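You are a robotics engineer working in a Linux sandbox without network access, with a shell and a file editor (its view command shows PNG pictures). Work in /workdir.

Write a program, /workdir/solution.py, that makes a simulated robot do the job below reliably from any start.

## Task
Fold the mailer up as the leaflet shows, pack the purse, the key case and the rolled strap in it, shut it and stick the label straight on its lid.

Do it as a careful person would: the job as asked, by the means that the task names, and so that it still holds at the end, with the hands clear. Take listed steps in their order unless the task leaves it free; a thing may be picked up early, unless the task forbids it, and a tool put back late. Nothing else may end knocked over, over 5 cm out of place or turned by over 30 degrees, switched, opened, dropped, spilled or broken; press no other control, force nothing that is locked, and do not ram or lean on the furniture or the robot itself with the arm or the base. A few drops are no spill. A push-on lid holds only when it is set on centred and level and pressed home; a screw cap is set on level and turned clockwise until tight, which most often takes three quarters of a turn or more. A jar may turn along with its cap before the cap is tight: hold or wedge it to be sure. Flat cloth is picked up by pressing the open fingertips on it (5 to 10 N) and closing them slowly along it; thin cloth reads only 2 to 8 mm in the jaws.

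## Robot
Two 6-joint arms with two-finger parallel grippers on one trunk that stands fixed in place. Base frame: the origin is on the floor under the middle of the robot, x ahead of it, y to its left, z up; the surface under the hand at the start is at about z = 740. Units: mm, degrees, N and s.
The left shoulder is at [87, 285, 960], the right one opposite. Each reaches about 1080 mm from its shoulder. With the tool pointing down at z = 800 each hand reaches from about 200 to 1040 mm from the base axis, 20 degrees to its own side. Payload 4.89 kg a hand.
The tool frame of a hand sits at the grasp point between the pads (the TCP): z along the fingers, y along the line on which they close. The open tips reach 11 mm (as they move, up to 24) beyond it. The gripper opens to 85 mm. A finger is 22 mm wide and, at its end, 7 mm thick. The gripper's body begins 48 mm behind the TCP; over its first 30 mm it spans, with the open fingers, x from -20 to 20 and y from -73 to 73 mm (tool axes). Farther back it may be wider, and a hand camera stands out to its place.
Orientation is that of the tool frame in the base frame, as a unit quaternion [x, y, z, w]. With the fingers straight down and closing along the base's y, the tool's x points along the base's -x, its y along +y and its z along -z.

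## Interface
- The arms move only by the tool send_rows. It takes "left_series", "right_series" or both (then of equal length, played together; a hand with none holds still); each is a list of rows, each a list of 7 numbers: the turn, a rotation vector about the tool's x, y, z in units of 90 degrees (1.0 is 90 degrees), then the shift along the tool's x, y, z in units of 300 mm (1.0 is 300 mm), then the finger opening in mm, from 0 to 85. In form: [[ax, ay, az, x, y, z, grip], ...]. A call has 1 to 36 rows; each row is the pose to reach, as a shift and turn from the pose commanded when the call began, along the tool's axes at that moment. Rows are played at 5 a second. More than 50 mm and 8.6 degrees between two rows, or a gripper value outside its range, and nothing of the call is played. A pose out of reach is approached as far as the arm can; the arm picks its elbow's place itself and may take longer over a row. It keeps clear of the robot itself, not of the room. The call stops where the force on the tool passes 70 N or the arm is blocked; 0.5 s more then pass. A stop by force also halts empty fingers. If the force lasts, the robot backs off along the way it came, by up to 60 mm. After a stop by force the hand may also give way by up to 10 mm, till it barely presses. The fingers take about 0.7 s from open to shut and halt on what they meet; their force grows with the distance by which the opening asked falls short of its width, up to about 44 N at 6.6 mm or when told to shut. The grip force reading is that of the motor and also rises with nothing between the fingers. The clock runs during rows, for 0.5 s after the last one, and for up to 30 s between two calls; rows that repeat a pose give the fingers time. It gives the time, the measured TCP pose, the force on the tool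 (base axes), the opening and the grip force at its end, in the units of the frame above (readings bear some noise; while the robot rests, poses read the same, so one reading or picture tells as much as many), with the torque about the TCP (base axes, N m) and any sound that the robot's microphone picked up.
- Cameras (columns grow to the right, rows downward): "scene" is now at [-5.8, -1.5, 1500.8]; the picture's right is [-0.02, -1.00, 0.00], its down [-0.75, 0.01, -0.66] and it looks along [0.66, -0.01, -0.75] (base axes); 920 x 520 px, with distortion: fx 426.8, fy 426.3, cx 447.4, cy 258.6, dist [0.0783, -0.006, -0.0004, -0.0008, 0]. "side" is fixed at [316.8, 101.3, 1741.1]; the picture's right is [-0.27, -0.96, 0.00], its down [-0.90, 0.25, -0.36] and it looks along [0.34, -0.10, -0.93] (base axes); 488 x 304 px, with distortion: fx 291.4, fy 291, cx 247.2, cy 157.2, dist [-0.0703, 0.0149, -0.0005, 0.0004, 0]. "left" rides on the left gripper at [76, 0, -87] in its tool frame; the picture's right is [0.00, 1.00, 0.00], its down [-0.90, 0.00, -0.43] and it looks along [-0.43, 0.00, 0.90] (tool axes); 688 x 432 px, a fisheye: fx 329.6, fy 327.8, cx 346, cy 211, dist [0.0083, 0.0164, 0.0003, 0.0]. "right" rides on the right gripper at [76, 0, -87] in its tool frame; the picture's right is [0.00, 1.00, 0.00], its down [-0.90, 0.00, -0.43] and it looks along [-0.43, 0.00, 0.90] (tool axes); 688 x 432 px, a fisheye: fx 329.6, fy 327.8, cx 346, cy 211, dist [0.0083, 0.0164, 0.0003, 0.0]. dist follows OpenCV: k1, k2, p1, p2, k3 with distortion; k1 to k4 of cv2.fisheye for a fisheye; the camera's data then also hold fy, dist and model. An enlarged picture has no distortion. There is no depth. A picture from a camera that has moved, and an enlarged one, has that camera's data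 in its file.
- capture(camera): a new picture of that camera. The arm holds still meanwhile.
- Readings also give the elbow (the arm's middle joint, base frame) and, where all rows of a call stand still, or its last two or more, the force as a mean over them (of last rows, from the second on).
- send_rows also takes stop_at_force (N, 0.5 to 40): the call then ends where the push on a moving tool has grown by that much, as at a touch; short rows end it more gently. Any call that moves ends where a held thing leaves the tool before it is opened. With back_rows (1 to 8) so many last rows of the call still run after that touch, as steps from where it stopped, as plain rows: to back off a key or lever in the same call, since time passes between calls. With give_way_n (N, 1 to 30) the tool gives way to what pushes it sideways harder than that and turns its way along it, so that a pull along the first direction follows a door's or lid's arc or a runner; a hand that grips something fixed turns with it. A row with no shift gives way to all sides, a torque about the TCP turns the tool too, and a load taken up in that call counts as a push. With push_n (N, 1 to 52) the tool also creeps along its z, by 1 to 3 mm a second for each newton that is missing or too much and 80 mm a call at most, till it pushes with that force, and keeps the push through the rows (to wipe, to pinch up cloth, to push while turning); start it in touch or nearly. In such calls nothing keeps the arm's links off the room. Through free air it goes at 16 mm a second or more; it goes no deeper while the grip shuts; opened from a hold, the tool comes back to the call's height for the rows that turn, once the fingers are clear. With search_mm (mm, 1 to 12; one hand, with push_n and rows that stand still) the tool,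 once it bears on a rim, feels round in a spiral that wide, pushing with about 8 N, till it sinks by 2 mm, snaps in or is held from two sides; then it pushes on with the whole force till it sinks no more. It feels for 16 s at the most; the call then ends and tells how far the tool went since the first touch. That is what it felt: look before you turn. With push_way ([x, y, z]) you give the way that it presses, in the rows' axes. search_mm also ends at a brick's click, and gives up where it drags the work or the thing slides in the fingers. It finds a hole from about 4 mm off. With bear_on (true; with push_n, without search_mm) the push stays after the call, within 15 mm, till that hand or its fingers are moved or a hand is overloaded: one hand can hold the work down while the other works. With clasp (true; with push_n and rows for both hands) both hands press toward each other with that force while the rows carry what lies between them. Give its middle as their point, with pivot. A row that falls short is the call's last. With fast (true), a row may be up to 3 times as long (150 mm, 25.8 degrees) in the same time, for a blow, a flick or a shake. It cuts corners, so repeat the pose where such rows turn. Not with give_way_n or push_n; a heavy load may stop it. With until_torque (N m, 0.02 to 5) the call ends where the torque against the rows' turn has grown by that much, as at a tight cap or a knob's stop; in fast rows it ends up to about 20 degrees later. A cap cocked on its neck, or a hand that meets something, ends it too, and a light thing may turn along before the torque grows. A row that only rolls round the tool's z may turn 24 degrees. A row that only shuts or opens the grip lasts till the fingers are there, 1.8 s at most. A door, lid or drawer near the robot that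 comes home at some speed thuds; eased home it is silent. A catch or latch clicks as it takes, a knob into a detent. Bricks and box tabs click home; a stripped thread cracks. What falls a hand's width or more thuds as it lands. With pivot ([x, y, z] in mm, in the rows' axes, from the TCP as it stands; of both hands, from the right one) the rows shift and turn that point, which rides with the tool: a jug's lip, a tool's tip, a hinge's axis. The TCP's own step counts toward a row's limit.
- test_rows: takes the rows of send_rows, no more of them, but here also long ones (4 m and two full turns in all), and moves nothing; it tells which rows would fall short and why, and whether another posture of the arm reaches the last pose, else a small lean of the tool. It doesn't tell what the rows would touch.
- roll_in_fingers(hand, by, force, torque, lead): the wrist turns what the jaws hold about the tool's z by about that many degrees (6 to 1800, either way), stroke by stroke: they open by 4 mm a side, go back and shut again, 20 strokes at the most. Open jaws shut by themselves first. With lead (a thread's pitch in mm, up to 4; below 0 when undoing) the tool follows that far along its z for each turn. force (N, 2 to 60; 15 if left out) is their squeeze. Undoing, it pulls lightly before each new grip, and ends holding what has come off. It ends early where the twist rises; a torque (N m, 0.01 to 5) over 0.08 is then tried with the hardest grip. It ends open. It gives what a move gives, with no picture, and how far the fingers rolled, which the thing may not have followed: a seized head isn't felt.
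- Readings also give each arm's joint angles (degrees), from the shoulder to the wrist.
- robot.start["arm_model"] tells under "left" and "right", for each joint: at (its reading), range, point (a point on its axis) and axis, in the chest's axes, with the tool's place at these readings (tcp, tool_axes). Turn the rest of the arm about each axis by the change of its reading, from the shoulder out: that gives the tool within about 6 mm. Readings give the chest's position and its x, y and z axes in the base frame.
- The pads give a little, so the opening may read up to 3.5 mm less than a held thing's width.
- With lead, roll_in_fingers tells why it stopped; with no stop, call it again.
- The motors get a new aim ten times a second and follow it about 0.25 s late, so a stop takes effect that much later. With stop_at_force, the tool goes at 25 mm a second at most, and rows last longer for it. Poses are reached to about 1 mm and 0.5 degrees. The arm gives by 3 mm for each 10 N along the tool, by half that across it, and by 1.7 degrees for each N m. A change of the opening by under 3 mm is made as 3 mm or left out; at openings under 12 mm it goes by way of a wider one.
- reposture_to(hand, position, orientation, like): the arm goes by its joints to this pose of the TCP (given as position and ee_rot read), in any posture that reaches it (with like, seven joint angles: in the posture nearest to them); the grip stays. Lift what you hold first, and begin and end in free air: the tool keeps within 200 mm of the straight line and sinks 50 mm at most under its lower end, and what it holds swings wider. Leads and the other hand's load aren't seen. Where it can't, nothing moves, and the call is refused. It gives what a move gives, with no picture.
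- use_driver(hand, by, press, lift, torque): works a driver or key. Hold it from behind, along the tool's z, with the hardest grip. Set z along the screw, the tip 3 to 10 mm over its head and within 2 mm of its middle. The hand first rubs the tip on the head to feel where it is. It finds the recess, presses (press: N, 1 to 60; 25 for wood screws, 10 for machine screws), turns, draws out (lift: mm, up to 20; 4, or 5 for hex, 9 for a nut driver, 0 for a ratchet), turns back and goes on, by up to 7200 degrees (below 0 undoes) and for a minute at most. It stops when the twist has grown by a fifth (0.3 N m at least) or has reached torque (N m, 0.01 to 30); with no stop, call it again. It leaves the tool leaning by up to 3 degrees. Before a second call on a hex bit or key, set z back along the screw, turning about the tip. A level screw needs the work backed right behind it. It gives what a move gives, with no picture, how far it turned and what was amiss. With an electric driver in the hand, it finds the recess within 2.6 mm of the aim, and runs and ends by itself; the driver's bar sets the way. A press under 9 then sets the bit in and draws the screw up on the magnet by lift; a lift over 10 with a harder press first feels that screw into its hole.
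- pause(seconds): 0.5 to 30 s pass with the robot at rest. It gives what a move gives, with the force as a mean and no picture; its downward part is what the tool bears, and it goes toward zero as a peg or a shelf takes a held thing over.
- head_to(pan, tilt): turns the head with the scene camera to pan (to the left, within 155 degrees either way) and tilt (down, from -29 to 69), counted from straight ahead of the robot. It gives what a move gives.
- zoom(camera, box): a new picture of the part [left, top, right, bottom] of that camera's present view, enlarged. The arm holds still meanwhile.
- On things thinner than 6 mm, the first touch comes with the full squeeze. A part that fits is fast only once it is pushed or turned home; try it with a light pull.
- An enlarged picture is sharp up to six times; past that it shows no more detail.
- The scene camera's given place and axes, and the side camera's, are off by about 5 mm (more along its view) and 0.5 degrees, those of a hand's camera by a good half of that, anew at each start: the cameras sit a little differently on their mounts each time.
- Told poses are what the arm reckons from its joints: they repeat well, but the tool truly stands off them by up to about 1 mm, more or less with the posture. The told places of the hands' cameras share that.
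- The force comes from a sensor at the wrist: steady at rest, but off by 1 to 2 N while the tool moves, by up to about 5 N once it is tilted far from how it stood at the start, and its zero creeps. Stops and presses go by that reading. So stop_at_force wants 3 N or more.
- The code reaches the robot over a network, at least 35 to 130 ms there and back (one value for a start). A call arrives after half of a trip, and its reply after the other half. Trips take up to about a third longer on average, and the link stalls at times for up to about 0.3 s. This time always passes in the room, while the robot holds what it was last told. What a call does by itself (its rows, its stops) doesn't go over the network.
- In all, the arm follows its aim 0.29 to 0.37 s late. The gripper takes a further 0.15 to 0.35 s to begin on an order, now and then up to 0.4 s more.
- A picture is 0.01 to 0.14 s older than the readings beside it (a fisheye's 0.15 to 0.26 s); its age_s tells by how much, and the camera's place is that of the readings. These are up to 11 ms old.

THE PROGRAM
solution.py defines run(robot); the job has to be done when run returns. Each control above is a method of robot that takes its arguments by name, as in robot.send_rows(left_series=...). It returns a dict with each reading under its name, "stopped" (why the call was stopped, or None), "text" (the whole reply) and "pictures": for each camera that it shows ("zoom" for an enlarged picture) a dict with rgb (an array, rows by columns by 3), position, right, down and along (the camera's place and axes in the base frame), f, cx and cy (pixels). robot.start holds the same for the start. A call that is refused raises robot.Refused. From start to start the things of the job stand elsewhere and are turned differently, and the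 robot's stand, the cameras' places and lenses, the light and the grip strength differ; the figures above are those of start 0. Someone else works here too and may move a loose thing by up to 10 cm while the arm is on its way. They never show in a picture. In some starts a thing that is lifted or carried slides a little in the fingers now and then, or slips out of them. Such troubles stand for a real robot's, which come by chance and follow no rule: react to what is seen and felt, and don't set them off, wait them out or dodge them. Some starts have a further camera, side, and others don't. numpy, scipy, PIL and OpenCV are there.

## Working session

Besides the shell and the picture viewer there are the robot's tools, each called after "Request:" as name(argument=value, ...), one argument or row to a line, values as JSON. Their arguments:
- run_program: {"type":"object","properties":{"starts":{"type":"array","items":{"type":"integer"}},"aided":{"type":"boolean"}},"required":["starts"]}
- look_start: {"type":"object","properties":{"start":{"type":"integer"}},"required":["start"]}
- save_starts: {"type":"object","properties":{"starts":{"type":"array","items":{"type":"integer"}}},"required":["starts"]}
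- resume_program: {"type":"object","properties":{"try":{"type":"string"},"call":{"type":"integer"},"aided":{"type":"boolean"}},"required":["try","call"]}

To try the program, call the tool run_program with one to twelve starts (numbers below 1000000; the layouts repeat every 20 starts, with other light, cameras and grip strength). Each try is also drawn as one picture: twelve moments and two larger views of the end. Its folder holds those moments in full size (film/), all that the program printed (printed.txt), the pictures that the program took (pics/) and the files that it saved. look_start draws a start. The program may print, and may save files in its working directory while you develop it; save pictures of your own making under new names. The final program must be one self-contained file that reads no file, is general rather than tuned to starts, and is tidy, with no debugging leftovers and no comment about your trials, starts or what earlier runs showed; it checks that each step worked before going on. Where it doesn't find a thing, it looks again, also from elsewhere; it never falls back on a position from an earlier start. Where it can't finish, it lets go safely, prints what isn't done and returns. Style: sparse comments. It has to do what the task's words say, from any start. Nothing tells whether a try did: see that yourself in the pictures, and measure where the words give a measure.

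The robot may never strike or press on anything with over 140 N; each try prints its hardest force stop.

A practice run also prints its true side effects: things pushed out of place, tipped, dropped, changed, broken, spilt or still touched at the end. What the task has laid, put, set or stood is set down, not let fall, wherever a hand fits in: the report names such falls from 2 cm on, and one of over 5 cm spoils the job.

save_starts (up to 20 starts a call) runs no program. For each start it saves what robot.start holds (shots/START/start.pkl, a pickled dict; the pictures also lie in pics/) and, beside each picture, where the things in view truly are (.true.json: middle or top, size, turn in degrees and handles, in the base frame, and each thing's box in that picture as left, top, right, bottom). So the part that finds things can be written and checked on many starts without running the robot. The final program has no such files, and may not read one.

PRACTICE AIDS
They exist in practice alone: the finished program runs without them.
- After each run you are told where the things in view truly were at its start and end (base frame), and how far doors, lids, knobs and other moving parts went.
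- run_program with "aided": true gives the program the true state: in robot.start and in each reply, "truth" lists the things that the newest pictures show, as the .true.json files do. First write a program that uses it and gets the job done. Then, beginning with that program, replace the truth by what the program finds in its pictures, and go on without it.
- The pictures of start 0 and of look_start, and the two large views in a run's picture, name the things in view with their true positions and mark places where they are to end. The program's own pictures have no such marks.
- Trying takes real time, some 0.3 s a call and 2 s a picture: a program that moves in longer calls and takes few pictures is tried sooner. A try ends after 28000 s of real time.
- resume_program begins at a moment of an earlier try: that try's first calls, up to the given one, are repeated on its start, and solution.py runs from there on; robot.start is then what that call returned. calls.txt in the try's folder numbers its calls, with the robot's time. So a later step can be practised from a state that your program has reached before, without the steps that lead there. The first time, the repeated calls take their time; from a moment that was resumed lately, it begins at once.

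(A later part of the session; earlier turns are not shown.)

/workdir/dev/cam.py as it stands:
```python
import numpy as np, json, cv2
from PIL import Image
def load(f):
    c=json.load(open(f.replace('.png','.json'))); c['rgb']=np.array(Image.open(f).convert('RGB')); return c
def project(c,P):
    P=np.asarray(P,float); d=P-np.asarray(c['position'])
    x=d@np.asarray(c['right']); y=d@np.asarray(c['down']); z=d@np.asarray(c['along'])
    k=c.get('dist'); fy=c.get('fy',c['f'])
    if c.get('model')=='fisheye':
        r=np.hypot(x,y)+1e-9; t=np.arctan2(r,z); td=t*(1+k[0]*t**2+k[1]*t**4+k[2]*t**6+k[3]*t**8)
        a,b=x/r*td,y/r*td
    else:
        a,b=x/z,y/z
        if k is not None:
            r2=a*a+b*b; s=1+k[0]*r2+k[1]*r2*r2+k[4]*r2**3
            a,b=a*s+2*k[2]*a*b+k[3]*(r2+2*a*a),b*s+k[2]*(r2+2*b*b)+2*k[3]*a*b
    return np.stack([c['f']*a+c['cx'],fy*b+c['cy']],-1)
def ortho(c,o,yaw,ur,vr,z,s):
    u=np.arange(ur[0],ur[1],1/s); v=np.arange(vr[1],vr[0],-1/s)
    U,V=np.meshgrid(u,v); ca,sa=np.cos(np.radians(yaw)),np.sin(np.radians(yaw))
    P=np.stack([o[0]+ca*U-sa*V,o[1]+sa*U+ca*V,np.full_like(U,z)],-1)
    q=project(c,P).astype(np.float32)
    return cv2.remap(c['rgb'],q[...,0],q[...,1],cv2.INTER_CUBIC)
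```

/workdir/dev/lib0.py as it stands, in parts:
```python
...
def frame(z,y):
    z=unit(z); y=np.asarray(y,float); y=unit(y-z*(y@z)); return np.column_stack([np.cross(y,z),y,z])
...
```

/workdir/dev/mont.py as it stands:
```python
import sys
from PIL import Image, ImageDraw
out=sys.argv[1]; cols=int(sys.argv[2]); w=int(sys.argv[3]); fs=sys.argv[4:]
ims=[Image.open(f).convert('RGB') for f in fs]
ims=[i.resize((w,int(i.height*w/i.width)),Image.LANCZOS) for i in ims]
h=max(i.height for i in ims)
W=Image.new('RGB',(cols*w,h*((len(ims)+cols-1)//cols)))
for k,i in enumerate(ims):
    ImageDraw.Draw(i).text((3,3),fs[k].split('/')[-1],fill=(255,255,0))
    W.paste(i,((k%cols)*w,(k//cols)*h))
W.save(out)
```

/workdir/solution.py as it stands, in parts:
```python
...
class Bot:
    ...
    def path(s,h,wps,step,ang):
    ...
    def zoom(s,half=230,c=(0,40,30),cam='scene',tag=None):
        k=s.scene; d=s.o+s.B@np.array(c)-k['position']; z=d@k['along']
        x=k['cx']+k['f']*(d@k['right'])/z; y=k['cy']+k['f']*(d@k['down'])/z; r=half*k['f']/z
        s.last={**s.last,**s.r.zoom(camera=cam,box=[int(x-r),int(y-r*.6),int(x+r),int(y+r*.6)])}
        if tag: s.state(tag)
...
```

View /workdir/start0/pics/000_scene.png

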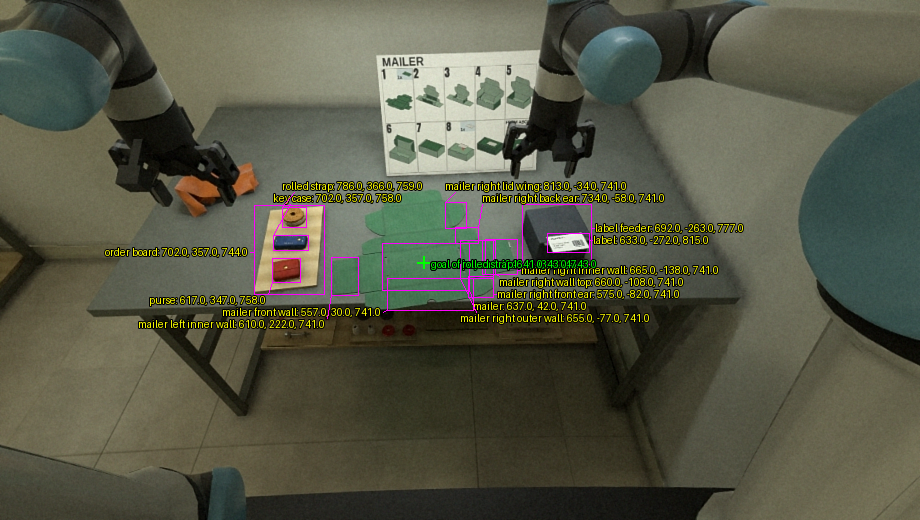

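```bash
cd /workdir; ls -la pics; ls runs/002_start0 runs/002_start0/pics runs/003_start0/pics; python3 - <<'E'
import re,collections
L=open('runs/015_start16/all.txt').read().split('\n')
d=collections.OrderedDict()
for l in L:
    m=re.match(r'(-?\d+) (-?\d+) (\d+) (\d+) (.*)',l)
    if m:
        k=m.groups()[:3]; t=m.group(5)
        d.setdefault(k,[]).append(m.group(4)+(':ok' if 'every row' in t else ':X'+('b' if 'body' in t else '')))
for k,v in d.items(): print(k,v)
E
head -c 1500 runs/015_start16/all.txt
```

```text
total 12412
drwxr-xr-x 2 agent agent    4096 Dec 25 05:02 .
drwxr-xr-x 7 agent agent    4096 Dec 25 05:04 ..
-rw-r--r-- 1 agent agent  567989 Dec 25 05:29 m.png
-rw-r--r-- 1 agent agent 3756470 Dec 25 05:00 ov0.png
-rw-r--r-- 1 agent agent 3543370 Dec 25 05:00 ov1.png
-rw-r--r-- 1 agent agent 3572702 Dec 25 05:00 ov2.png
-rw-r--r-- 1 agent agent 1247679 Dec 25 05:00 ov3.png
runs/002_start0:
calls.txt
film
film.png
pics
printed.txt
solution.py

runs/002_start0/pics:
000_left.json
000_left.png
000_right.json
000_right.png
000_scene.json
000_scene.png
000_side.json
000_side.png
001_zoom.json
001_zoom.png
002_zoom.json
002_zoom.png
003_zoom.json
003_zoom.png
004_zoom.json
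004_zoom.png
005_zoom.json
005_zoom.png
006_zoom.json
006_zoom.png
007_zoom.json
007_zoom.png
008_zoom.json
008_zoom.png

runs/003_start0/pics:
000_left.json
000_left.png
000_right.json
000_right.png
000_scene.json
000_scene.png
000_side.json
000_side.png
002_zoom.json
002_zoom.png
003_zoom.json
003_zoom.png
004_zoom.json
004_zoom.png
005_zoom.json
005_zoom.png
006_zoom.json
006_zoom.png
007_zoom.json
007_zoom.png
010_right.json
010_right.png
011_zoom.json
011_zoom.png
013_right.json
013_right.png
014_zoom.json
014_zoom.png
018_scene.json
018_scene.png
('350', '-120', '180') ['15:ok', '30:ok', '45:ok', '60:Xb', '75:Xb']
('350', '-120', '225') ['15:ok', '30:ok', '45:Xb', '60:Xb', '75:Xb']
('350', '-120', '270') ['15:ok', '30:ok', '45:ok', '60:ok', '75:ok']
('350', '60', '180') ['15:ok', '30:ok', '45:ok', '60:Xb', '75:Xb']
('350', '60', '225') ['15:ok', '30:ok', '45:ok', '60:Xb', '75:Xb']
('350', '60', '270') ['15:ok', '30:ok', '45:ok', '60:ok', '75:ok']
('420', '-120', '180') ['15:ok', '30:ok', '45:ok', '60:Xb', '75:Xb']
('420', '-120', '225') ['15:ok', '30:ok', '45:ok', '60:Xb', '75:Xb']
('420', '-120', '270') ['15:ok', '30:ok', '45:ok', '60:ok', '75:ok']
('420', '60', '180') ['15:ok', '30:ok', '45:ok', '60:Xb', '75:Xb']
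('420', '60', '225') ['15:ok', '30:ok', '45:ok', '60:ok', '75:ok']
('420', '60', '270') ['15:ok', '30:ok', '45:ok', '60:ok', '75:ok']
('490', '-120', '180') ['15:ok', '30:ok', '45:ok', '60:Xb', '75:Xb']
('490', '-120', '225') ['15:ok', '30:ok', '45:ok', '60:ok', '75:X']
('490', '-120', '270') ['15:ok', '30:ok', '45:ok', '60:ok', '75:ok']
('490', '60', '180') ['15:ok', '30:ok', '45:ok', '60:ok', '75:Xb']
('490', '60', '225') ['15:ok', '30:ok', '45:ok', '60:ok', '75:ok']
('490', '60', '270') ['15:ok', '30:ok', '45:ok', '60:ok', '75:ok']
('560', '-120', '180') ['15:ok', '30:ok', '45:ok', '60:ok', '75:ok']
('560', '-120', '225') ['15:ok', '30:ok', '45:ok', '60:ok', '75:ok']
('560', '-120', '270') ['15:ok', '30:ok', '45:ok', '60:ok', '75:ok']
('560', '60', '180') ['15:ok', '30:ok', '45:ok', '60:ok', '75:ok']
('560', '60', '225') ['15:ok', '30:ok', '45:ok', '60:ok', '75:ok']
('560', '60', '270') ['15:ok', '30:ok', '45:ok', '60:ok', '75:ok']
('660', '-120', '180') ['15:ok', '30:ok', '45:ok', '60:ok', '75:ok']
('660', '-120', '225') ['15:ok', '30:ok', '45:ok', '60:ok', '75:ok']
('660', '-120', '270') ['15:ok', '30:ok', '45:ok', '60:ok', '75:ok']
('660', '60', '180') ['15:ok', '30:ok', '45:ok', '60:ok', '75:ok']
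('660', '60', '225') ['15:ok', '30:ok', '45:ok', '60:ok', '75:ok']
('660', '60', '270') ['15:ok', '30:ok', '45:ok', '60:ok', '75:ok']
350 -120 180 15 every row is in reach
350 -120 180 30 every row is in reach
350 -120 180 45 every row is in reach
350 -120 180 60 right hand would fall short: row 1 (row 1: the arm would meet the robot's body; short by 28.0 mm and 11.0 degrees; no clear posture reaches the last pose from here; it does with the tool turned by [-5.0, 11.0, -9.0] degrees about the base axes)
350 -120 180 75 right hand would fall short: row 1 (row 1: the arm would meet the robot's body; short by 61.0 mm and 25.0 degrees; no clear posture reaches the last pose from here; it does with the tool turned by [-5.0, 21.0, -20.0] degrees about the base axes)
350 -120 225 15 every row is in reach
350 -120 225 30 every row is in reach
350 -120 225 45 right hand would fall short: row 1 (row 1: the arm would meet the robot's body; short by 36.0 mm and 6.0 degrees; no clear posture reaches the last pose from here; it does with the tool turned by [-13.0, 2.0, -8.0] degrees about the base axes)
350 -120 225 60 right hand would fall short: row 1 (row 1: the arm would meet the robot's body; short by 73.0 mm and 17.0 degrees; another posture of the arm reaches the last pose)
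350 -120 225 75 right hand would fall short: row 1 (row 1: the arm would meet the robot's body; short by 99.0 mm and 28.0 degrees; no clear posture reaches the last pose from here; it does with the tool turned by [-9.0, 6.0, -10.0] degrees about the base axes)
350 -120 270 15 every row is in reach
350 -120 270 30 every row is in reach
350 -120 
```

```bash
cd /workdir; python3 dev/mont.py pics/m.png 2 900 runs/002_start0/pics/00[1-4]_zoom.png
```

```text
(no output)
```

View /workdir/pics/m.png

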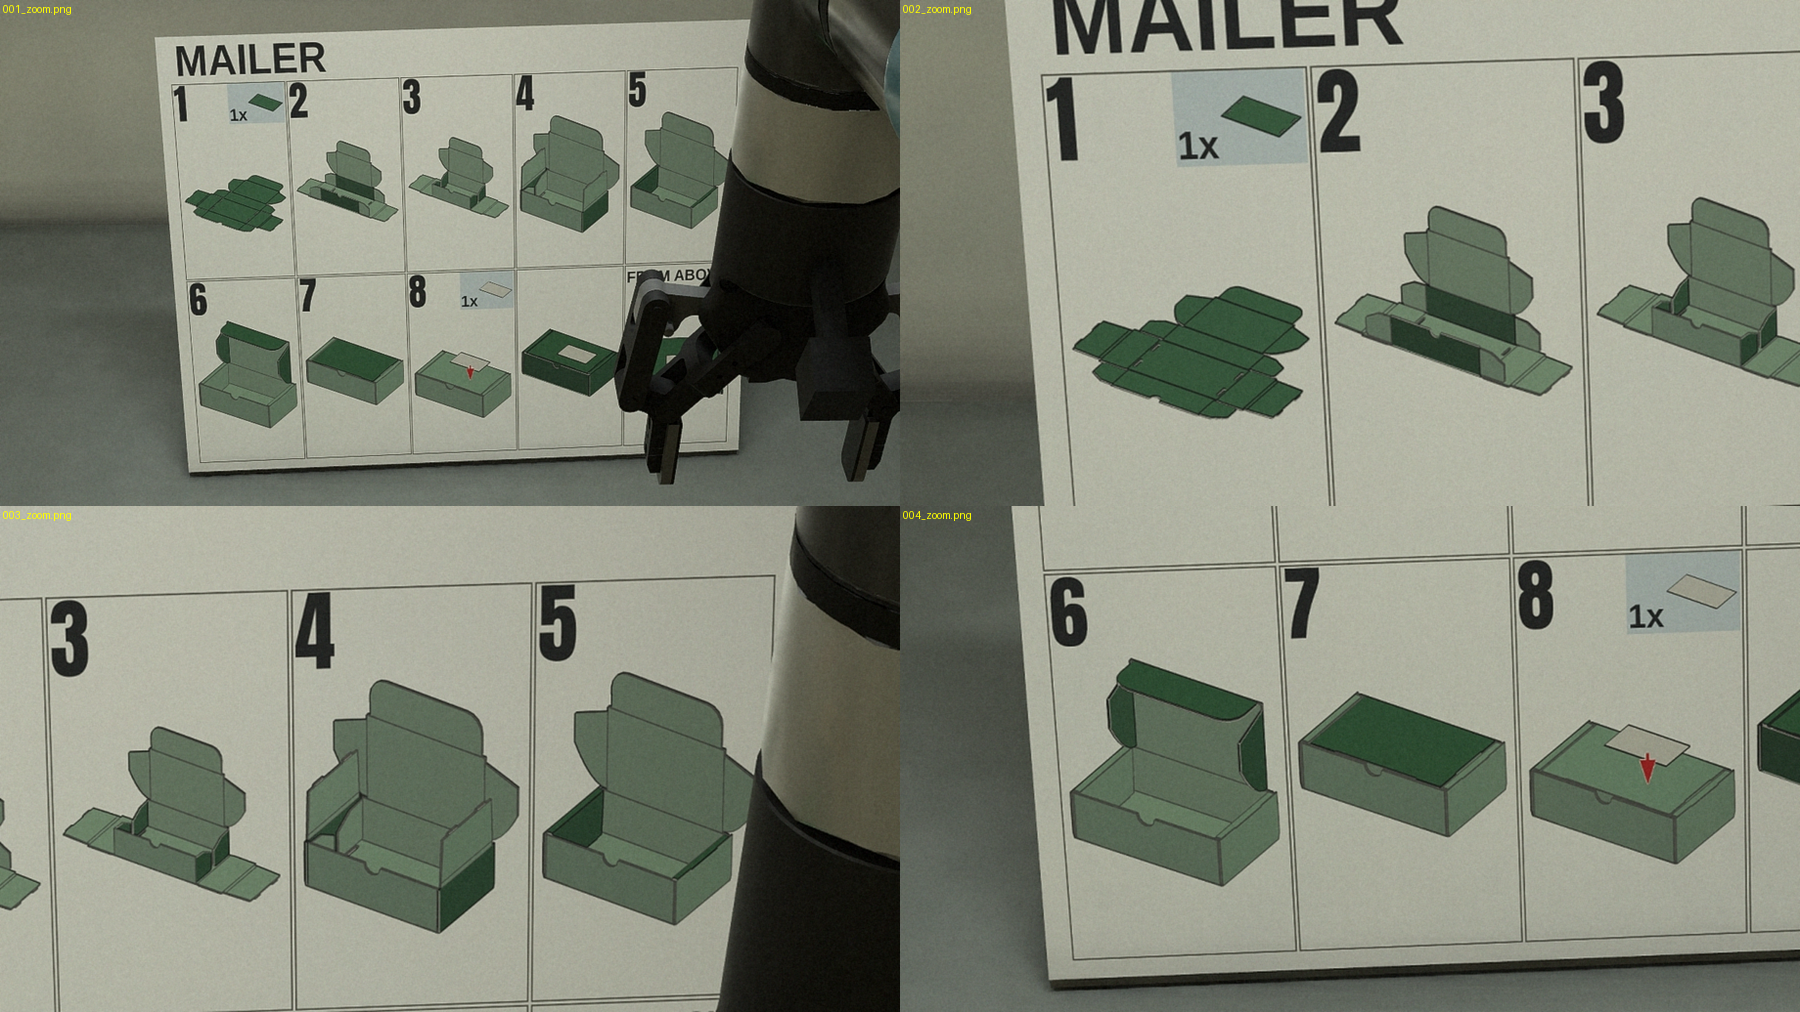

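```bash
cd /workdir; cat dev/e1.py; cat runs/014_start9/log.txt | cut -c1-220 | head -40; python3 - <<'E'
import pickle,json
s=pickle.load(open('shots/0/start.pkl','rb'))
print(s['arm_model']['right'])
import glob
for k in range(20):
    T={}
    for f in glob.glob(f'shots/{k}/pics/*.true.json'):
        j=json.load(open(f)); j=j if isinstance(j,list) else j.get('things',j)
        for t in j: T[t['name']]=t
    if k==0: print(T['mailer'],T['mailer lid'] if 'mailer lid' in T else None, T['mailer front wall'], list(T))
E
```

```text
def lift(b,h,Hg,L,N,top,R,shrink=0.0,da=4):
    d=Hg.d; b.pt[h]=np.array([0,6.2*np.sign(R[:,1]@-d),0])
    e=Hg.at(0,L+5); e[2]=0
    b.resync(h)
    b.go(**{h:[(e+[0,0,60],R,0),(e+[0,0,4],)]})
    b.go(**{h:[(e+[0,0,-3],)]},stop_at_force=3,step=2,tag='table')
    b.go(**{h:[(None,)]*8},push_n=N,push_way=-d,tag='build')
    t=b.tip(h,True)
    b.go(**{h:[(t+Hg.at(a,L*(1-shrink*min(a,20)/20))-Hg.at(0,L),) for a in np.arange(da,top+1,da)]},push_n=N,push_way=-Hg.at(top/3,1)+Hg.o,tag='lift')
    b.zoom()
    b.rel(h,d*15,step=8,tag='off')
    b.rel(h,[0,0,80])
def run(robot):
    b=Bot(robot); b.scene=robot.start['pictures']['scene']; b.truebox(); b.state('start')
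    b.go(right=[([10,-10,150],lean([1,0.3],30,[0,-1]),0),([10,-10,12],)],left=[([-200,0,200],lean([0,1],0,[0,-1]),0)],tag='over')
    b.go(right=[(None,)]*6,push_n=40,push_way=[0,0,-1],bear_on=True,tag='hold')
    lift(b,'left',Hinge([-93,0,1.5],[-1,0,0]),113.5,6,32,lean([0,1],0,[0,-1]),0.01)
    b.go(left=[([-150,-110,100],lean([0,1],0,[-1,0]))])
    lift(b,'left',Hinge([-45,-54,1.5],[0,-1,0]),54,14,40,lean([0,1],0,[-1,0]),0.0,8)
start     L[-331.4 7.5 254.0] F[0.0 0.0 0.0] R[146.3 -47.4 327.1] F[0.0 0.0 0.0] box(0 0 1 y-82 t0)  
over      L[-199.7 -0.1 200.1] F[-0.6 0.1 -0.2] R[9.6 -9.8 11.8] F[0.9 -0.1 1.9] box(0 0 1 y-82 t0)  
hold      L[-199.6 -0.8 200.9] F[-0.6 0.1 -0.3] R[9.8 -9.5 4.0] F[3.3 -12.0 38.6] box(0 0 1 y-82 t0)  
table     L[-211.6 1.5 -0.5] F[-0.3 -1.3 1.1] R[9.8 -9.2 4.0] F[2.9 -11.9 40.7] box(-1 0 1 y-82 t0)  stopped in row 4 (left hand): the force on the tool changed by as much
build     L[-207.9 1.3 -0.5] F[-4.1 -1.4 1.1] R[9.8 -9.0 4.0] F[3.0 -11.6 40.6] box(-1 1 1 y-82 t0)  
lift      L[-190.5 1.1 59.6] F[0.1 0.3 0.0] R[9.9 -8.9 4.0] F[3.1 -11.2 40.6] box(-1 1 1 y-82 t0)  
off       L[-205.4 0.9 59.8] F[-0.0 0.6 -0.3] R[9.8 -8.7 4.1] F[3.3 -11.4 41.1] box(-1 1 1 y-82 t0)  
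table     L[-43.4 -112.5 -0.0] F[-0.3 0.0 -0.2] R[9.7 -8.4 4.1] F[2.7 -10.1 40.2] box(-1 1 1 y-82 t0)  stopped in row 4 (left hand): the force on the tool changed by as much
build     L[-44.7 -104.9 -0.5] F[-1.2 -10.6 4.4] R[9.6 -6.8 4.0] F[1.9 -4.9 38.2] box(-1 3 1 y-82 t0)  
lift      L[-44.6 -87.4 34.2] F[-0.1 -0.4 -0.4] R[9.8 -5.0 4.0] F[2.3 -2.5 40.0] box(-0 5 1 y-83 t0) fw=9 
off       L[-44.8 -102.2 34.0] F[0.5 0.7 -0.3] R[9.8 -5.0 4.0] F[2.2 -2.3 39.6] box(-0 5 1 y-83 t0) fw=9 
{'at': [10.66, 15.45, 0.0, 90.17, 105.68, 89.88, 10.59], 'range': [[-170.0, 170.0], [-95.0, 112.0], [0.0, 0.0], [2.0, 164.0], [-66.0, 273.0], [-170.0, 170.0], [-175.0, 175.0]], 'point': [[60.0, -420.0, 0.0], [34.5, -284.4, 0.0], [34.5, -284.4, 0.0], [170.0, -392.2, 409.6], [541.0, -322.4, 304.1], [517.5, -197.6, 304.1], [615.8, -178.8, 204.2]], 'axis': [[0.0, 0.0, 1.0], [-0.1849, 0.9828, 0.0], [0.0, 0.0, 0.0], [-0.1849, 0.9828, 0.0], [0.1849, -0.9828, 0.0], [-0.9828, -0.1849, -0.001], [0.0006, 0.0023, -1.0]], 'slides': [False, False, False, False, False, False, False], 'tcp': [615.9, -178.5, 62.1], 'tool_axes': [[-1.0, -0.0012, -0.0006], [-0.0012, 1.0, 0.0023], [0.0006, 0.0023, -1.0]]}
{'name': 'mailer', 'centre': [637.0, 42.0, 741.0], 'size': [186.0, 108.0, 3.0], 'yaw': -81.0, 'tilt': 0, 'foot_top_z': [740.0, 743.0], 'box': [82, 172, 194, 256]} None {'name': 'mailer front wall', 'centre': [557.0, 30.0, 741.0], 'moves': 'turns', 'axis': [-0.15, 0.99, 0.0], 'pivot': [584.0, 34.0, 741.0], 'now': -0.0, 'shut_open': [90.0, 0.0], 'box': [70, 135, 169, 194]} ['mailer', 'purse', 'mailer inside', 'key case', 'rolled strap', 'label', 'label feeder', 'mailer right inner wall', 'mailer right wall top', 'mailer right front ear', 'mailer right outer wall', 'mailer right back ear', 'mailer front wall',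 'mailer left inner wall', 'order board', 'mailer right lid wing']
```

```bash
cd /workdir; mkdir -p src; cat > src/a_base.py <<'E'
"""Fold a roll-end mailer, pack it, shut it and label it with two arms.

Work is planned in the mailer's frame: u to the right, v toward the lid, w up from the table.
"""
import cv2
import numpy as np
from scipy.optimize import least_squares
from scipy.spatial.transform import Rotation

HANDS = ("left", "right")
HAND = {-1: "left", 1: "right"}
SIDE = {-1: "left", 1: "right"}
UP = np.array([0.0, 0.0, 1.0])


class Trouble(Exception):
    pass


def unit(v):
    v = np.asarray(v, float)
    return v / np.linalg.norm(v)


def turn(axis, degrees):
    return Rotation.from_rotvec(unit(axis) * np.radians(degrees)).as_matrix()


def wrap(degrees, period=360.0):
    return (degrees + period / 2) % period - period / 2


def stance(roll=0.0, lean_u=0.0, lean_v=0.0):
    """Tool orientation: fingers down, camera toward -v, rolled about w, the wrist then leant along u and v."""
    down = turn(UP, roll) @ np.array([[0.0, -1.0, 0.0], [-1.0, 0.0, 0.0], [0.0, 0.0, -1.0]])
    return Rotation.from_rotvec(np.radians([-lean_v, lean_u, 0.0])).as_matrix() @ down


def tip_reach(grip):
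    """How far the fingertips stand beyond the TCP."""
    return np.sqrt(57.5 ** 2 - (37 - (85.4 - grip) / 2) ** 2) - 33


def finger_points(grip, side):
    """Points on one finger and its links, in tool axes from the middle between the tips."""
    depths = np.r_[0, 0.7, 1.5, 3, 5, 6, 7:95:1.5]
    outer = np.interp(depths, [0, 6, 7, 39, 49, 94], [grip / 2 + 6.5, grip / 2 + 6.5, grip / 2 + 13, grip / 2 + 13,
                                                      30 + 0.42 * grip, 62 + 0.13 * grip])
    wide = np.interp(depths, [0, 0.7, 1.5, 3, 5, 39, 44, 69, 94], [6, 8.5, 9.6, 10.6, 11, 11, 13, 19, 28])
    return np.array([[x * w, side * (grip / 2 + y * (o - grip / 2)), -d]
                     for d, o, w in zip(depths, outer, wide) for x in (-1, 0, 1) for y in (0, 0.5, 1)])


def inside(outline, points):
    """Which points lie in a convex outline."""
    edges = np.roll(outline, -1, 0) - outline
    rel = points[:, None, :] - outline
    cross = edges[:, 0] * rel[..., 1] - edges[:, 1] * rel[..., 0]
    return (cross >= 0).all(1) | (cross <= 0).all(1)

E
cat > src/b_model.py <<'E'

# ---------------------------------------------------------------- the mailer

CARD = 3.0


def mirrored(half):
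    return half + [(-u, v) for u, v in half[::-1]]


def build_net():
    """name: (parent, a point of the crease, direction away from the crease, outline), all as the blank lies flat."""
    net = {
        "floor": (None, (0, 0), (0, 1), mirrored([(93, -54), (93, 54)])),
        "front": ("floor", (0, -54), (0, -1), mirrored([(89.3, -108), (89.3, -54)])),
        "back": ("floor", (0, 54), (0, 1), mirrored([(89.3, 54), (89.3, 108.5)])),
        "lid": ("back", (0, 108.5), (0, 1), mirrored([(81.7, 108.5), (81.7, 212)])),
        "tuck": ("lid", (0, 212), (0, 1), mirrored([(76.5, 212), (76.5, 240), (74, 250), (66.5, 257.5), (56.5, 260)])),
    }
    ear = [(89.3, 57), (138.7, 57), (138.7, 90), (114, 104), (89.3, 106)]
    parts = {
        "front ear": ("front", 89.3, [(u, -v) for u, v in ear]),
        "back ear": ("back", 89.3, ear),
        "outer": ("floor", 93, [(93, -54.7), (147.5, -54.7), (147.5, 54.7), (93, 54.7)]),
        "top": ("{} outer", 147.5, [(147.5, -52), (154.5, -52), (154.5, 52), (147.5, 52)]),
        "inner": ("{} top", 154.5, [(154.5, -51), (206.5, -48), (206.5, 48), (154.5, 51)]),
        "wing": ("lid", 81.7, [(81.7, 111), (104, 122), (119, 138), (127.2, 155), (127.2, 190), (81.7, 205)]),
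    }
    for s, side in SIDE.items():
        for name, (parent, crease, outline) in parts.items():
            net[f"{side} {name}"] = (parent.format(side), (s * crease, 0), (s, 0), [(s * u, v) for u, v in outline])
    return {k: (p, np.array([*o, 0.0]), np.array([*d, 0.0]), np.array(e, float)) for k, (p, o, d, e) in net.items()}


NET = build_net()


def panel_pose(name, folds):
    """Rotation and shift that take a panel's flat mid-plane into the mailer's frame."""
    parent, origin, away, _ = NET[name]
    if parent is None:
        return np.eye(3), UP * CARD / 2
    R, t = panel_pose(parent, folds)
    fold = turn(np.cross(away, UP), folds.get(name, 0.0))
    return R @ fold, t + R @ (origin - fold @ origin)


def on_panel(name, folds, u, v, off=0.0):
    R, t = panel_pose(name, folds)
    return R @ [u, v, off] + t


def touching(name, folds, at, R, grip=0.0, finger=0, gap=0.0, also=()):
    """Place of the tips at which the hand bears on a panel's outer face, with a tip (or both) over the flat point `at`."""
    cloud = np.vstack([finger_points(grip, s) for s in ((finger,) if finger else (-1, 1))])
    tip = np.array([0, finger * (grip / 2 + 3.2), 0])
    P, t = panel_pose(name, folds)
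    local = (cloud - tip) @ R.T @ P
    over = np.any([inside(NET[n][3], local[:, :2] + at) for n in (name, *also)], axis=0)
    return P @ [*at, -CARD / 2 - gap - local[over, 2].max()] + t - R @ tip

E
cat > src/c_rig.py <<'E'

# ---------------------------------------------------------------- moving the hands

class Rig:
    """Moves the fingertips along waypoints (place, orientation, opening) given in a frame on the table."""

    def __init__(self, robot):
        self.robot = robot
        self.reply = robot.start
        self.origin, self.axes = np.array([0.0, 0.0, 740.0]), np.eye(3)
        self.aim = {h: self.measured(h) for h in HANDS}
        self.grip = {h: float(np.clip(robot.start[h + "_grip_width"], 0, 85)) for h in HANDS}

    def set_frame(self, x, y, yaw):
        self.origin[:2] = x, y
        self.axes = turn(UP, yaw)

    def measured(self, hand):
        return (np.array(self.reply[hand + "_position"], float),
                Rotation.from_quat(self.reply[hand + "_ee_rot"]).as_matrix())

    def tip(self, hand, measured=False):
        p, R = self.measured(hand) if measured else self.aim[hand]
        return self.axes.T @ (p + R[:, 2] * tip_reach(self.grip[hand]) - self.origin)

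    def attitude(self, hand):
        return self.axes.T @ self.aim[hand][1]

    def force(self, hand):
        return self.axes.T @ np.array(self.reply[hand + "_force"])

    def width(self, hand):
        return self.reply[hand + "_grip_width"]

    def resync(self, hand, loaded=False):
        p, R = self.measured(hand)
        load = R.T @ np.array(self.reply[hand + "_force"])
        self.aim[hand] = (p - R @ (load * [0.15, 0.15, 0.3]) * loaded, R)

    def rows(self, hand, waypoints, step, swing):
        tip, R, grip = self.tip(hand), self.attitude(hand), self.grip[hand]
        out = []
        for point in waypoints:
            to, R1, grip1 = (*point, None, None)[:3]
            to = tip if to is None else np.asarray(to, float)
            R1 = R if R1 is None else R1
            grip1 = grip if grip1 is None else float(grip1)
            spin = Rotation.from_matrix(R.T @ R1).as_rotvec()
            span = np.linalg.norm(to - tip) + abs(tip_reach(grip1) - tip_reach(grip))
            n = max(1, int(np.ceil(max(span / step, np.degrees(np.linalg.norm(spin)) / swing) - 1e-6)))
            for f in np.arange(1, n + 1) / n:
                Ri = self.axes @ R @ Rotation.from_rotvec(spin * f).as_matrix()
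                g = grip + (grip1 - grip) * f
                out.append((self.origin + self.axes @ (tip + (to - tip) * f) - Ri[:, 2] * tip_reach(g), Ri, g))
            tip, R, grip = to, R1, grip1
        return out

    def series(self, hand, rows):
        p0, R0 = self.aim[hand]
        return [[*(Rotation.from_matrix(R0.T @ R).as_rotvec() / (np.pi / 2)).tolist(),
                 *(R0.T @ (p - p0) / 300).tolist(), float(g)] for p, R, g in rows]

    def move(self, paths, step=44.0, swing=8.3, **options):
        """paths: hand -> waypoints, played together. Returns why the move stopped, if it did."""
        plans = {h: self.rows(h, w, step, swing) for h, w in paths.items()}
        count = max(map(len, plans.values()))
        for rows in plans.values():
            rows += [rows[-1]] * (count - len(rows))
        if "push_way" in options:
            options["push_way"] = (self.attitude(next(iter(plans))).T @ unit(options["push_way"])).tolist()
        for i in range(0, count, 36):
            chunk = {h: rows[i:i + 36] for h, rows in plans.items()}
            self.reply = self.robot.send_rows(**{h + "_series": self.series(h, r) for h, r in chunk.items()}, **options)
            short = "out of reach" in self.reply["text"] or "short" in self.reply["text"]
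            for h, rows in chunk.items():
                self.aim[h], self.grip[h] = rows[-1][:2], rows[-1][2]
                if self.reply["stopped"] or short or "push_n" in options:
                    self.resync(h, loaded="push_n" in options)
            self.noted()
            if self.reply["stopped"] or short:
                return self.reply["stopped"] or "out of reach"
        return None

    def noted(self):
        pass

    def go(self, hand, *waypoints, **options):
        return self.move({hand: waypoints}, **options)

    def shift(self, hand, by, **options):
        return self.go(hand, (self.tip(hand) + by,), **options)

    def bear(self, hand, newtons, rows=6):
        self.go(hand, *[(None,)] * rows, push_n=newtons, push_way=-UP, bear_on=True)

E
cat > dev/devkit.py <<'E'

np.set_printoptions(precision=1, suppress=True, linewidth=200)
LOG=open('log.txt','w')
def log(*a): print(*a,file=LOG,flush=True)
NCALL=[0]
def _noted(s):
    NCALL[0]+=1
    for l in s.reply['text'].split('\n'):
        if not l.startswith(('left_','right_','chest','head','clock','left joints','right joints','stops so far')): log('   >',l[:200])
Rig.noted=_noted
def truth(r): return {t['name']:t for t in r.reply.get('truth',[])}
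def truebox(r):
    t=truth(r)['mailer']; r.set_frame(t['centre'][0],t['centre'][1],t['yaw'])
def state(r,tag='',hands=HANDS):
    T=truth(r); m=T.get('mailer')
    ab=lambda n:''.join(w[0] for w in n.split()[1:]) if n!='mailer lid' else 'lid'
    f=lambda v:'['+' '.join(f'{x:.0f}' for x in v)+']'
    g=lambda v:'['+' '.join(f'{x:.1f}' for x in v)+']'
    log(f"{tag:8s} t{r.reply['clock']:.0f}",*[f"{h[0].upper()}{f(r.tip(h,True))}F{g(r.force(h))}w{r.width(h):.0f}" for h in hands],
        f"box({' '.join(f'{x:.0f}' for x in r.axes.T@(np.array(m['centre'])-r.origin))} y{m['yaw']:.0f} t{m['tilt']})" if m else '', ' '.join(f"{ab(n)}={t['now']:.0f}" for n,t in sorted(T.items()) if 'now' in t and abs(t['now'])>0.6))
SCENE=[None]
def snap(r,half=230,c=(0,20,50),tag=None):
    if SCENE[0] is None: SCENE[0]=r.robot.start.get('pictures',{}).get('scene') or r.robot.capture(camera='scene')['pictures']['scene']
    k=SCENE[0]; d=r.origin+r.axes@np.array(c)-k['position']; z=d@k['along']
    x=k['cx']+k['f']*(d@k['right'])/z; y=k['cy']+k['f']*(d@k['down'])/z; q=half*k['f']/z
    r.reply={**r.reply,**r.robot.zoom(camera='scene',box=[int(x-q),int(y-q*.62),int(x+q),int(y+q*.62)])}
    if tag: state(r,tag)
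E
cat > dev/mk.sh <<'E'
#!/bin/bash
cd /workdir; cat src/[a-c]_*.py dev/devkit.py "$@" > solution.py; python3 -m py_compile solution.py
E
chmod +x dev/mk.sh
python3 - <<'E'
import sys; sys.path.insert(0,'dev')
from cam import *
c=load('shots/0/pics/000_scene.png')
im=ortho(c,(0,0),-90,(-500,500),(400,1100),740,1.0)
for x in range(400,1100,50): cv2.line(im,(0,1100-x),(20,1100-x),(255,255,0),1); cv2.putText(im,str(x),(22,1104-x),0,.4,(255,255,0))
Image.fromarray(im).save('pics/m.png')
g=im.astype(float).mean(2)[:,700:800].mean(1); d=np.abs(np.diff(g)); print([(1100-i,round(d[i],1)) for i in np.argsort(-d[520:])[:6]+520])
E
```

```text
[(np.int64(535), np.float64(11.7)), (np.int64(536), np.float64(10.7)), (np.int64(534), np.float64(10.7)), (np.int64(533), np.float64(6.8)), (np.int64(537), np.float64(6.0)), (np.int64(429), np.float64(5.8))]
```

View /workdir/pics/m.png

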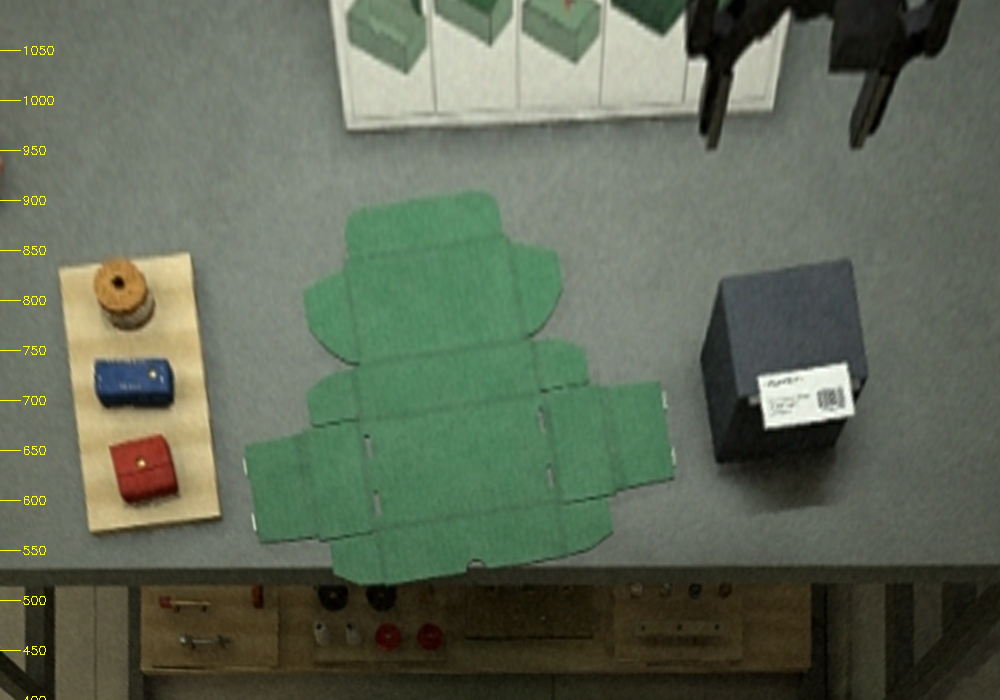

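```bash
cd /workdir; cat > dev/s1.py <<'E'

FLAT = {}
def grab(r, hand, u, v, R, grip, newtons, over=70):
    r.go(hand, ([u, v, over], R, grip), ([u, v, 20],), ([u, v, 7],), (None,))
    r.bear(hand, newtons)

def let_go(r, hand, height=70):
    r.resync(hand)
    t = r.tip(hand)
    r.go(hand, (t + UP * 8,), ([t[0], t[1], height],))

def drag(r, hand, x, y, yaw):
    tip, R = r.tip(hand), r.attitude(hand)
    B = turn(UP, yaw)
    to = r.axes.T @ (np.array([x, y, r.origin[2]]) - r.origin)
    D = r.axes.T @ B
    spin = Rotation.from_matrix(D).as_rotvec()
    n = int(max(2, np.linalg.norm(to + D @ tip - tip) / 12, np.degrees(abs(spin[2])) / 3)) + 1
    way = []
    for f in np.arange(1, n + 1) / n:
        Q = Rotation.from_rotvec(spin * f).as_matrix()
        way.append((to * f + Q @ tip, Q @ R))
    r.go(hand, *way)
    r.set_frame(x, y, yaw)

def sweep(name, hinge, angles, at, R, folds=FLAT, **kw):
    get = lambda f, a: f(a) if callable(f) else f
    return [(touching(name, {**folds, hinge: a}, get(at, a), get(R, a), **kw), get(R, a)) for a in angles]

def square(r, xe, y):
    grab(r, 'left', -120, 0, stance(90), 70, 10); state(r, 'hold')
    drag(r, 'left', xe + 86, y, -90); state(r, 'drag')
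    let_go(r, 'left')

def tilt_floor(r):
    R = stance(0, 5, -40)
    def at(th):
        Q = turn([-1, 0, 0], th); c = np.array([0, 54, 1.5])
        Rr = stance(0, 5, -40 + th * 0.25)
        return c + Q @ (touching('front', FLAT, (50, -97), Q.T @ Rr) - c), Rr
    p0, R0 = at(0)
    RL = stance(0, -15, 18)
    r.move({'left': [([-35, 88, 70], RL, 50)], 'right': [(p0 + [0, -45, 90], R0, 0), (p0 + [0, -35, -5],)]})
    grab(r, 'left', -35, 88, RL, 50, 20); state(r, 'hold')
    r.go('right', (p0 + [0, 0, -5],), *[at(a) for a in np.arange(0, 86, 5)]); snap(r, tag='b0')
    r.go('right', *[at(a) for a in np.arange(80, 29, -10)]); state(r, 'back')
    r.go('right', (r.tip('right') + [0, -40, 0],)); snap(r, tag='off')

def run(robot):
    r = Rig(robot); truebox(r); state(r, 'start')
    r.go('right', (np.array([330, -40, 250]), stance()))
    square(r, 528, 25); truebox(r)
    tilt_floor(r)
    let_go(r, 'left', 150); snap(r, tag='free')
E
dev/mk.sh dev/s1.py; cat > dev/show.sh <<'E'
#!/bin/bash
cd /workdir; d=$(ls -d runs/*/ | tail -1); cat $d/log.txt; python3 dev/mont.py pics/m.png ${1:-3} ${2:-600} $(ls $d/pics/*.png | grep -v /000_ | tail -${3:-12})
E
```

```text
(no output)
```

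Request:
run_program(
  starts=[0],
  aided=true,
)

```text
start 0: the program ran to its end; ended at 28 s after 15 calls; force stops 0; side effects: none; picture: runs/016_start0/film.png
truly, at the start (base frame, mm): mailer middle [637.0, 42.0, 741.0], turned -81.0 degrees; purse middle [617.0, 347.0, 758.0], turned -77.0 degrees; mailer inside top [641.0, 43.0, 743.0], turned -81.0 degrees; key case middle [702.0, 357.0, 758.0], turned -88.0 degrees; rolled strap middle [786.0, 366.0, 759.0], turned 97.0 degrees; label middle [633.0, -272.0, 815.0], turned -82.0 degrees; label feeder middle [692.0, -263.0, 777.0], turned -82.0 degrees; mailer right inner wall middle [665.0, -138.0, 741.0], turned to 0.0 degrees (shut 90.0, open 0.0); mailer right wall top middle [660.0, -108.0, 741.0], turned to 0.0 degrees (shut 90.0, open 0.0); mailer right front ear middle [575.0, -82.0, 741.0], turned to -0.0 degrees (shut 90.0, open 0.0); mailer right outer wall middle [655.0, -77.0, 741.0], turned to -0.0 degrees (shut 90.0, open 0.0); mailer right back ear middle [734.0, -58.0, 741.0], turned to 0.0 degrees (shut 90.0, open 0.0); mailer front wall middle [557.0, 30.0, 741.0], turned to -0.0 degrees (shut 90.0, open 0.0); mailer left inner wall middle [610.0, 222.0, 741.0], turned to 0.0 degrees (shut 90.0, open 0.0); order board middle [702.0, 357.0, 744.0], turned -83.0 degrees; mailer right lid wing middle [813.0, -34.0, 741.0], turned to 0.0 degrees (shut 90.0, open 0.0)
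truly, at the end (base frame, mm): mailer middle [641.0, 12.0, 773.0], turned -85.0 degrees; purse middle [617.0, 347.0, 758.0], turned -77.0 degrees; mailer inside top [645.0, 12.0, 772.0], turned -85.0 degrees; key case middle [702.0, 357.0, 758.0], turned -88.0 degrees; rolled strap middle [786.0, 366.0, 759.0], turned 97.0 degrees; label middle [633.0, -272.0, 815.0], turned -82.0 degrees; mailer front wall middle [576.0, 6.0, 821.0], turned to 1.4 degrees (shut 90.0, open 0.0); mailer back wall middle [713.0, 19.0, 742.0], turned to 34.8 degrees (shut 90.0, open 0.0); mailer left back ear middle [700.0, 132.0, 742.0], turned to 0.3 degrees (shut 90.0, open 0.0); mailer left outer wall middle [630.0, 132.0, 773.0], turned to 0.3 degrees (shut 90.0, open 0.0); mailer right front ear middle [587.0, -107.0, 820.0], turned to 0.0 degrees (shut 90.0, open 0.0); mailer left lid wing middle [783.0, 128.0, 742.0], turned to 0.6 degrees (shut 90.0, open 0.0); mailer lid middle [792.0, 26.0, 742.0], turned to 0.8 degrees (shut 90.0, open 0.0); mailer left wall top middle [627.0, 163.0, 774.0], turned to 0.3 degrees (shut 90.0, open 0.0); mailer left front ear middle [566.0, 119.0, 820.0], turned to -1.3 degrees (shut 90.0, open 0.0); mailer left inner wall middle [624.0, 193.0, 774.0], turned to -0.0 degrees (shut 90.0, open 0.0)
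truly, parts that move: mailer right inner wall turns from 90 (shut) to 0 (open) degrees: 0 at the start, 0 to 0 on the way, 0 at the end; mailer right wall top turns from 90 (shut) to 0 (open) degrees: 0 at the start, 0 to 0 on the way, 0 at the end; mailer right front ear turns from 90 (shut) to 0 (open) degrees: -0 at the start, -0 to -0 on the way, 0 at the end; mailer right outer wall turns from 90 (shut) to 0 (open) degrees: -0 at the start, -0 to -0 on the way, 0 at the end; mailer right back ear turns from 90 (shut) to 0 (open) degrees: 0 at the start, 0 to 0 on the way, 0 at the end; mailer front wall turns from 90 (shut) to 0 (open) degrees: -0 at the start, -0 to 4.6 on the way, 1.4 at the end; mailer left inner wall turns from 90 (shut) to 0 (open) degrees: 0 at the start, 0 to 0 on the way, -0 at the end; mailer right lid wing turns from 90 (shut) to 0 (open) degrees: 0 at the start, 0 to 0 on the way, 0 at the end
```

```bash
cd /workdir; dev/show.sh
```

```text
start    t0 L[-346 -67 302]F[0.0 0.0 0.0]w85 R[214 -55 271]F[0.0 0.0 0.0]w85 box(0 0 1 y-81 t0) 
hold     t7 L[-120 0 2]F[-1.0 -1.8 10.4]w71 R[330 -40 250]F[-0.1 0.1 -0.6]w85 box(0 0 1 y-81 t0) 
   > stopped in row 3 (left hand): the held thing left the tool; the commanded pose is now the measured one
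drag     t9 L[-121 1 3]F[-0.3 0.8 1.5]w71 R[315 35 250]F[0.2 -0.1 -0.6]w85 box(-3 10 1 y-87 t0) 
hold     t18 L[-35 88 -1]F[-1.4 -4.7 15.6]w52 R[50 -133 -36]F[-0.1 -1.0 -1.0]w0 box(15 4 2 y-86 t0) 
b0       t23 L[-35 90 -1]F[-0.9 -1.4 19.5]w52 R[51 29 150]F[1.3 -4.5 -1.3]w0 box(16 52 55 y-85 t80) bw=80 fw=5 lfe=-3 lid=1
back     t25 L[-34 90 -1]F[-1.2 -2.1 19.7]w52 R[50 -86 60]F[-0.1 -0.8 -0.9]w0 box(17 17 34 y-85 t36) bw=36 fw=1 lfe=-1 lid=1
off      t26 L[-34 90 -1]F[-1.4 -2.3 19.7]w52 R[50 -126 59]F[0.2 -0.8 -0.9]w0 box(17 17 34 y-85 t36) bw=35 fw=1 lid=1
   > stopped in row 4 (left hand): the held thing left the tool; the commanded pose is now the measured one
free     t28 L[-34 88 80]F[1.0 0.2 -0.6]w47 R[50 -126 59]F[0.2 -1.0 -0.9]w0 box(17 16 33 y-85 t35) bw=35 fw=1 lfe=-1 lid=1
```

View /workdir/pics/m.png

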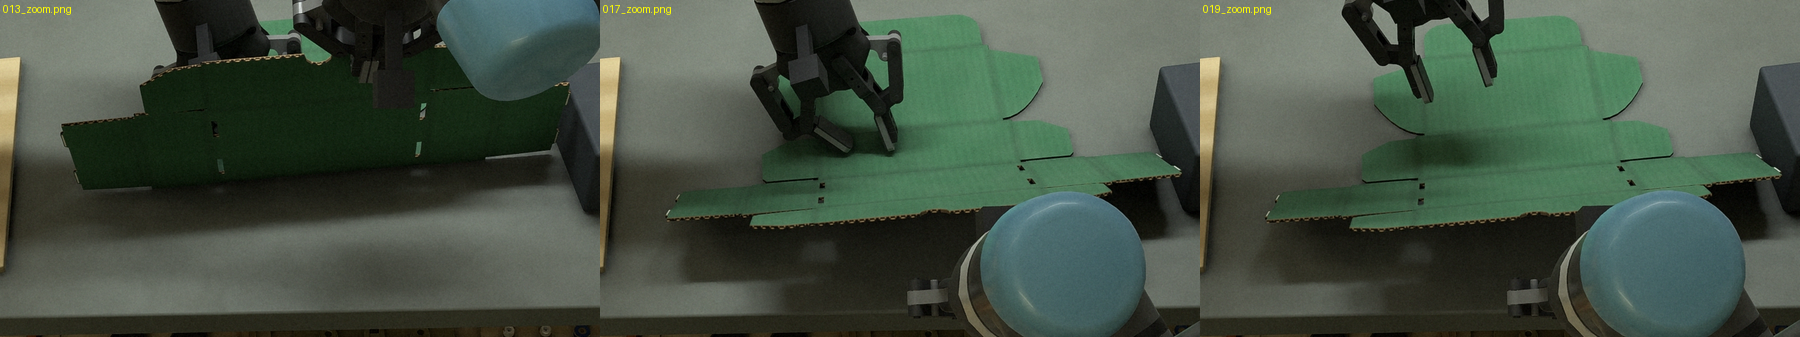

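```bash
cd /workdir; cat > dev/s1.py <<'E'

FLAT = {}
def grab(r, hand, u, v, R, grip, newtons, over=70):
    if over: r.go(hand, ([u, v, over], R, grip), ([u, v, 20],), ([u, v, 6],), (None,))
    r.bear(hand, newtons)

def let_go(r, hand, height=70):
    r.resync(hand)
    t = r.tip(hand)
    r.go(hand, (t + UP * 6, None, r.grip[hand] + 4), (t + UP * 12,), ([t[0], t[1], height],))

def drag(r, hand, x, y, yaw):
    tip, R = r.tip(hand), r.attitude(hand)
    B = turn(UP, yaw)
    to = r.axes.T @ (np.array([x, y, r.origin[2]]) - r.origin)
    D = r.axes.T @ B
    spin = Rotation.from_matrix(D).as_rotvec()
    n = int(max(2, np.linalg.norm(to + D @ tip - tip) / 12, np.degrees(abs(spin[2])) / 3)) + 1
    way = []
    for f in np.arange(1, n + 1) / n:
        Q = Rotation.from_rotvec(spin * f).as_matrix()
        way.append((to * f + Q @ tip, Q @ R))
    r.go(hand, *way, (None,), push_n=10, push_way=-UP)
    r.set_frame(x, y, yaw)

def sweep(name, hinge, angles, at, R, folds=FLAT, **kw):
    get = lambda f, a: f(a) if callable(f) else f
    return [(touching(name, {**folds, hinge: a}, get(at, a), get(R, a), **kw), get(R, a)) for a in angles]

def square(r, xe, y):
    grab(r, 'left', -120, 0, stance(-90), 70, 10); state(r, 'hold')
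    drag(r, 'left', xe + 86, y, -90); state(r, 'drag')
    let_go(r, 'left'); state(r, 'up')

def about_back(th, p):
    c = np.array([0, 54, 1.5]); return c + turn([-1, 0, 0], th) @ (p - c)

def tilt_floor(r):
    def at(th):
        Rr = stance(0, 5, -40 + th * 0.25)
        return about_back(th, touching('front', FLAT, (55, -97), turn([1, 0, 0], th) @ Rr)), Rr
    p0, R0 = at(0)
    RL = stance(0, 0, 18)
    r.move({'left': [([-45, 88, 70], RL, 55)], 'right': [(p0 + [0, -45, 90], R0, 0), (p0 + [0, -35, -5],)]})
    grab(r, 'left', -45, 88, RL, 55, 20); state(r, 'hold')
    r.go('right', (p0 + [0, 0, -5],), *[at(a) for a in np.arange(0, 91, 5)]); state(r, 'b0')
    r.go('right', *[at(a) for a in np.arange(80, 29, -10)], (at(30)[0] + [0, -60, 0],)); state(r, 'off')
    let_go(r, 'left', 110)
    R = stance()
    r.go('left', ([-55, 30, 110], R, 50), *[(about_back(a, np.array([-55, 18, 3.])) + UP * (3 + 7 * np.sin(np.radians(a))),) for a in np.arange(56, -1, -7)], (None,))
    r.bear('left', 25); snap(r, tag='rocked')

def front_wall(r):
    R = stance(0, 8, -40)
    way = sweep('front', 'front', np.r_[0:140:7, 142], (60, -97), R)
    p0 = way[0][0]
    r.go('right', (p0 + [0, -45, 60], R, 0), (p0 + [0, -35, -5],), (p0 + [0, 0, -5],), *way); state(r, 'fw')
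    for a in (120, 100, 90, 80):
        r.go('right', *sweep('front', 'front', [a + 10, a], (60, -97), R), (None,), (None,)); state(r, f'fw{a}', ['right'])
    r.go('right', *sweep('front', 'front', [70, 60], (60, -97), R)); r.shift('right', [0, -30, 30]); snap(r, tag='off')

def back_wall(r):
    let_go(r, 'left', 90)
    R = stance()
    way = sweep('tuck', 'back', np.r_[25:150:6, 151], lambda a: (25, np.interp(a, [25, 90], [252, 245])), R)
    r.move({'left': [([-180, 10, 70], stance(-90, -12), 50)], 'right': [([60, -100, 260], R), ([25, 150, 260],)]})
    grab(r, 'left', -180, 10, stance(-90, -12), 50, 25); state(r, 'hold')
    p0 = way[0][0]
    r.go('right', ([25, p0[1] + 10, 230],), (p0 + [0, 10, 0],), *way[:12]); snap(r, tag='bw')
    r.go('right', *way[12:]); snap(r, tag='bw')
    r.go('right', *way[-3:6:-2]); r.shift('right', [0, 20, 80]); snap(r, tag='off')

def run(robot):
    r = Rig(robot); truebox(r); state(r, 'start')
    r.go('right', (np.array([330, -40, 250]), stance()))
    square(r, 528, 25); truebox(r)
    tilt_floor(r); truebox(r)
    front_wall(r); truebox(r)
    back_wall(r)
    drag(r, 'left', 528 + 32, 25, -90); state(r, 'drag')
    let_go(r, 'left'); r.go('right', ([200, 100, 290],), ([300, 0, 250],)); snap(r, tag='end')
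E
dev/mk.sh dev/s1.py
```

```text
(no output)
```

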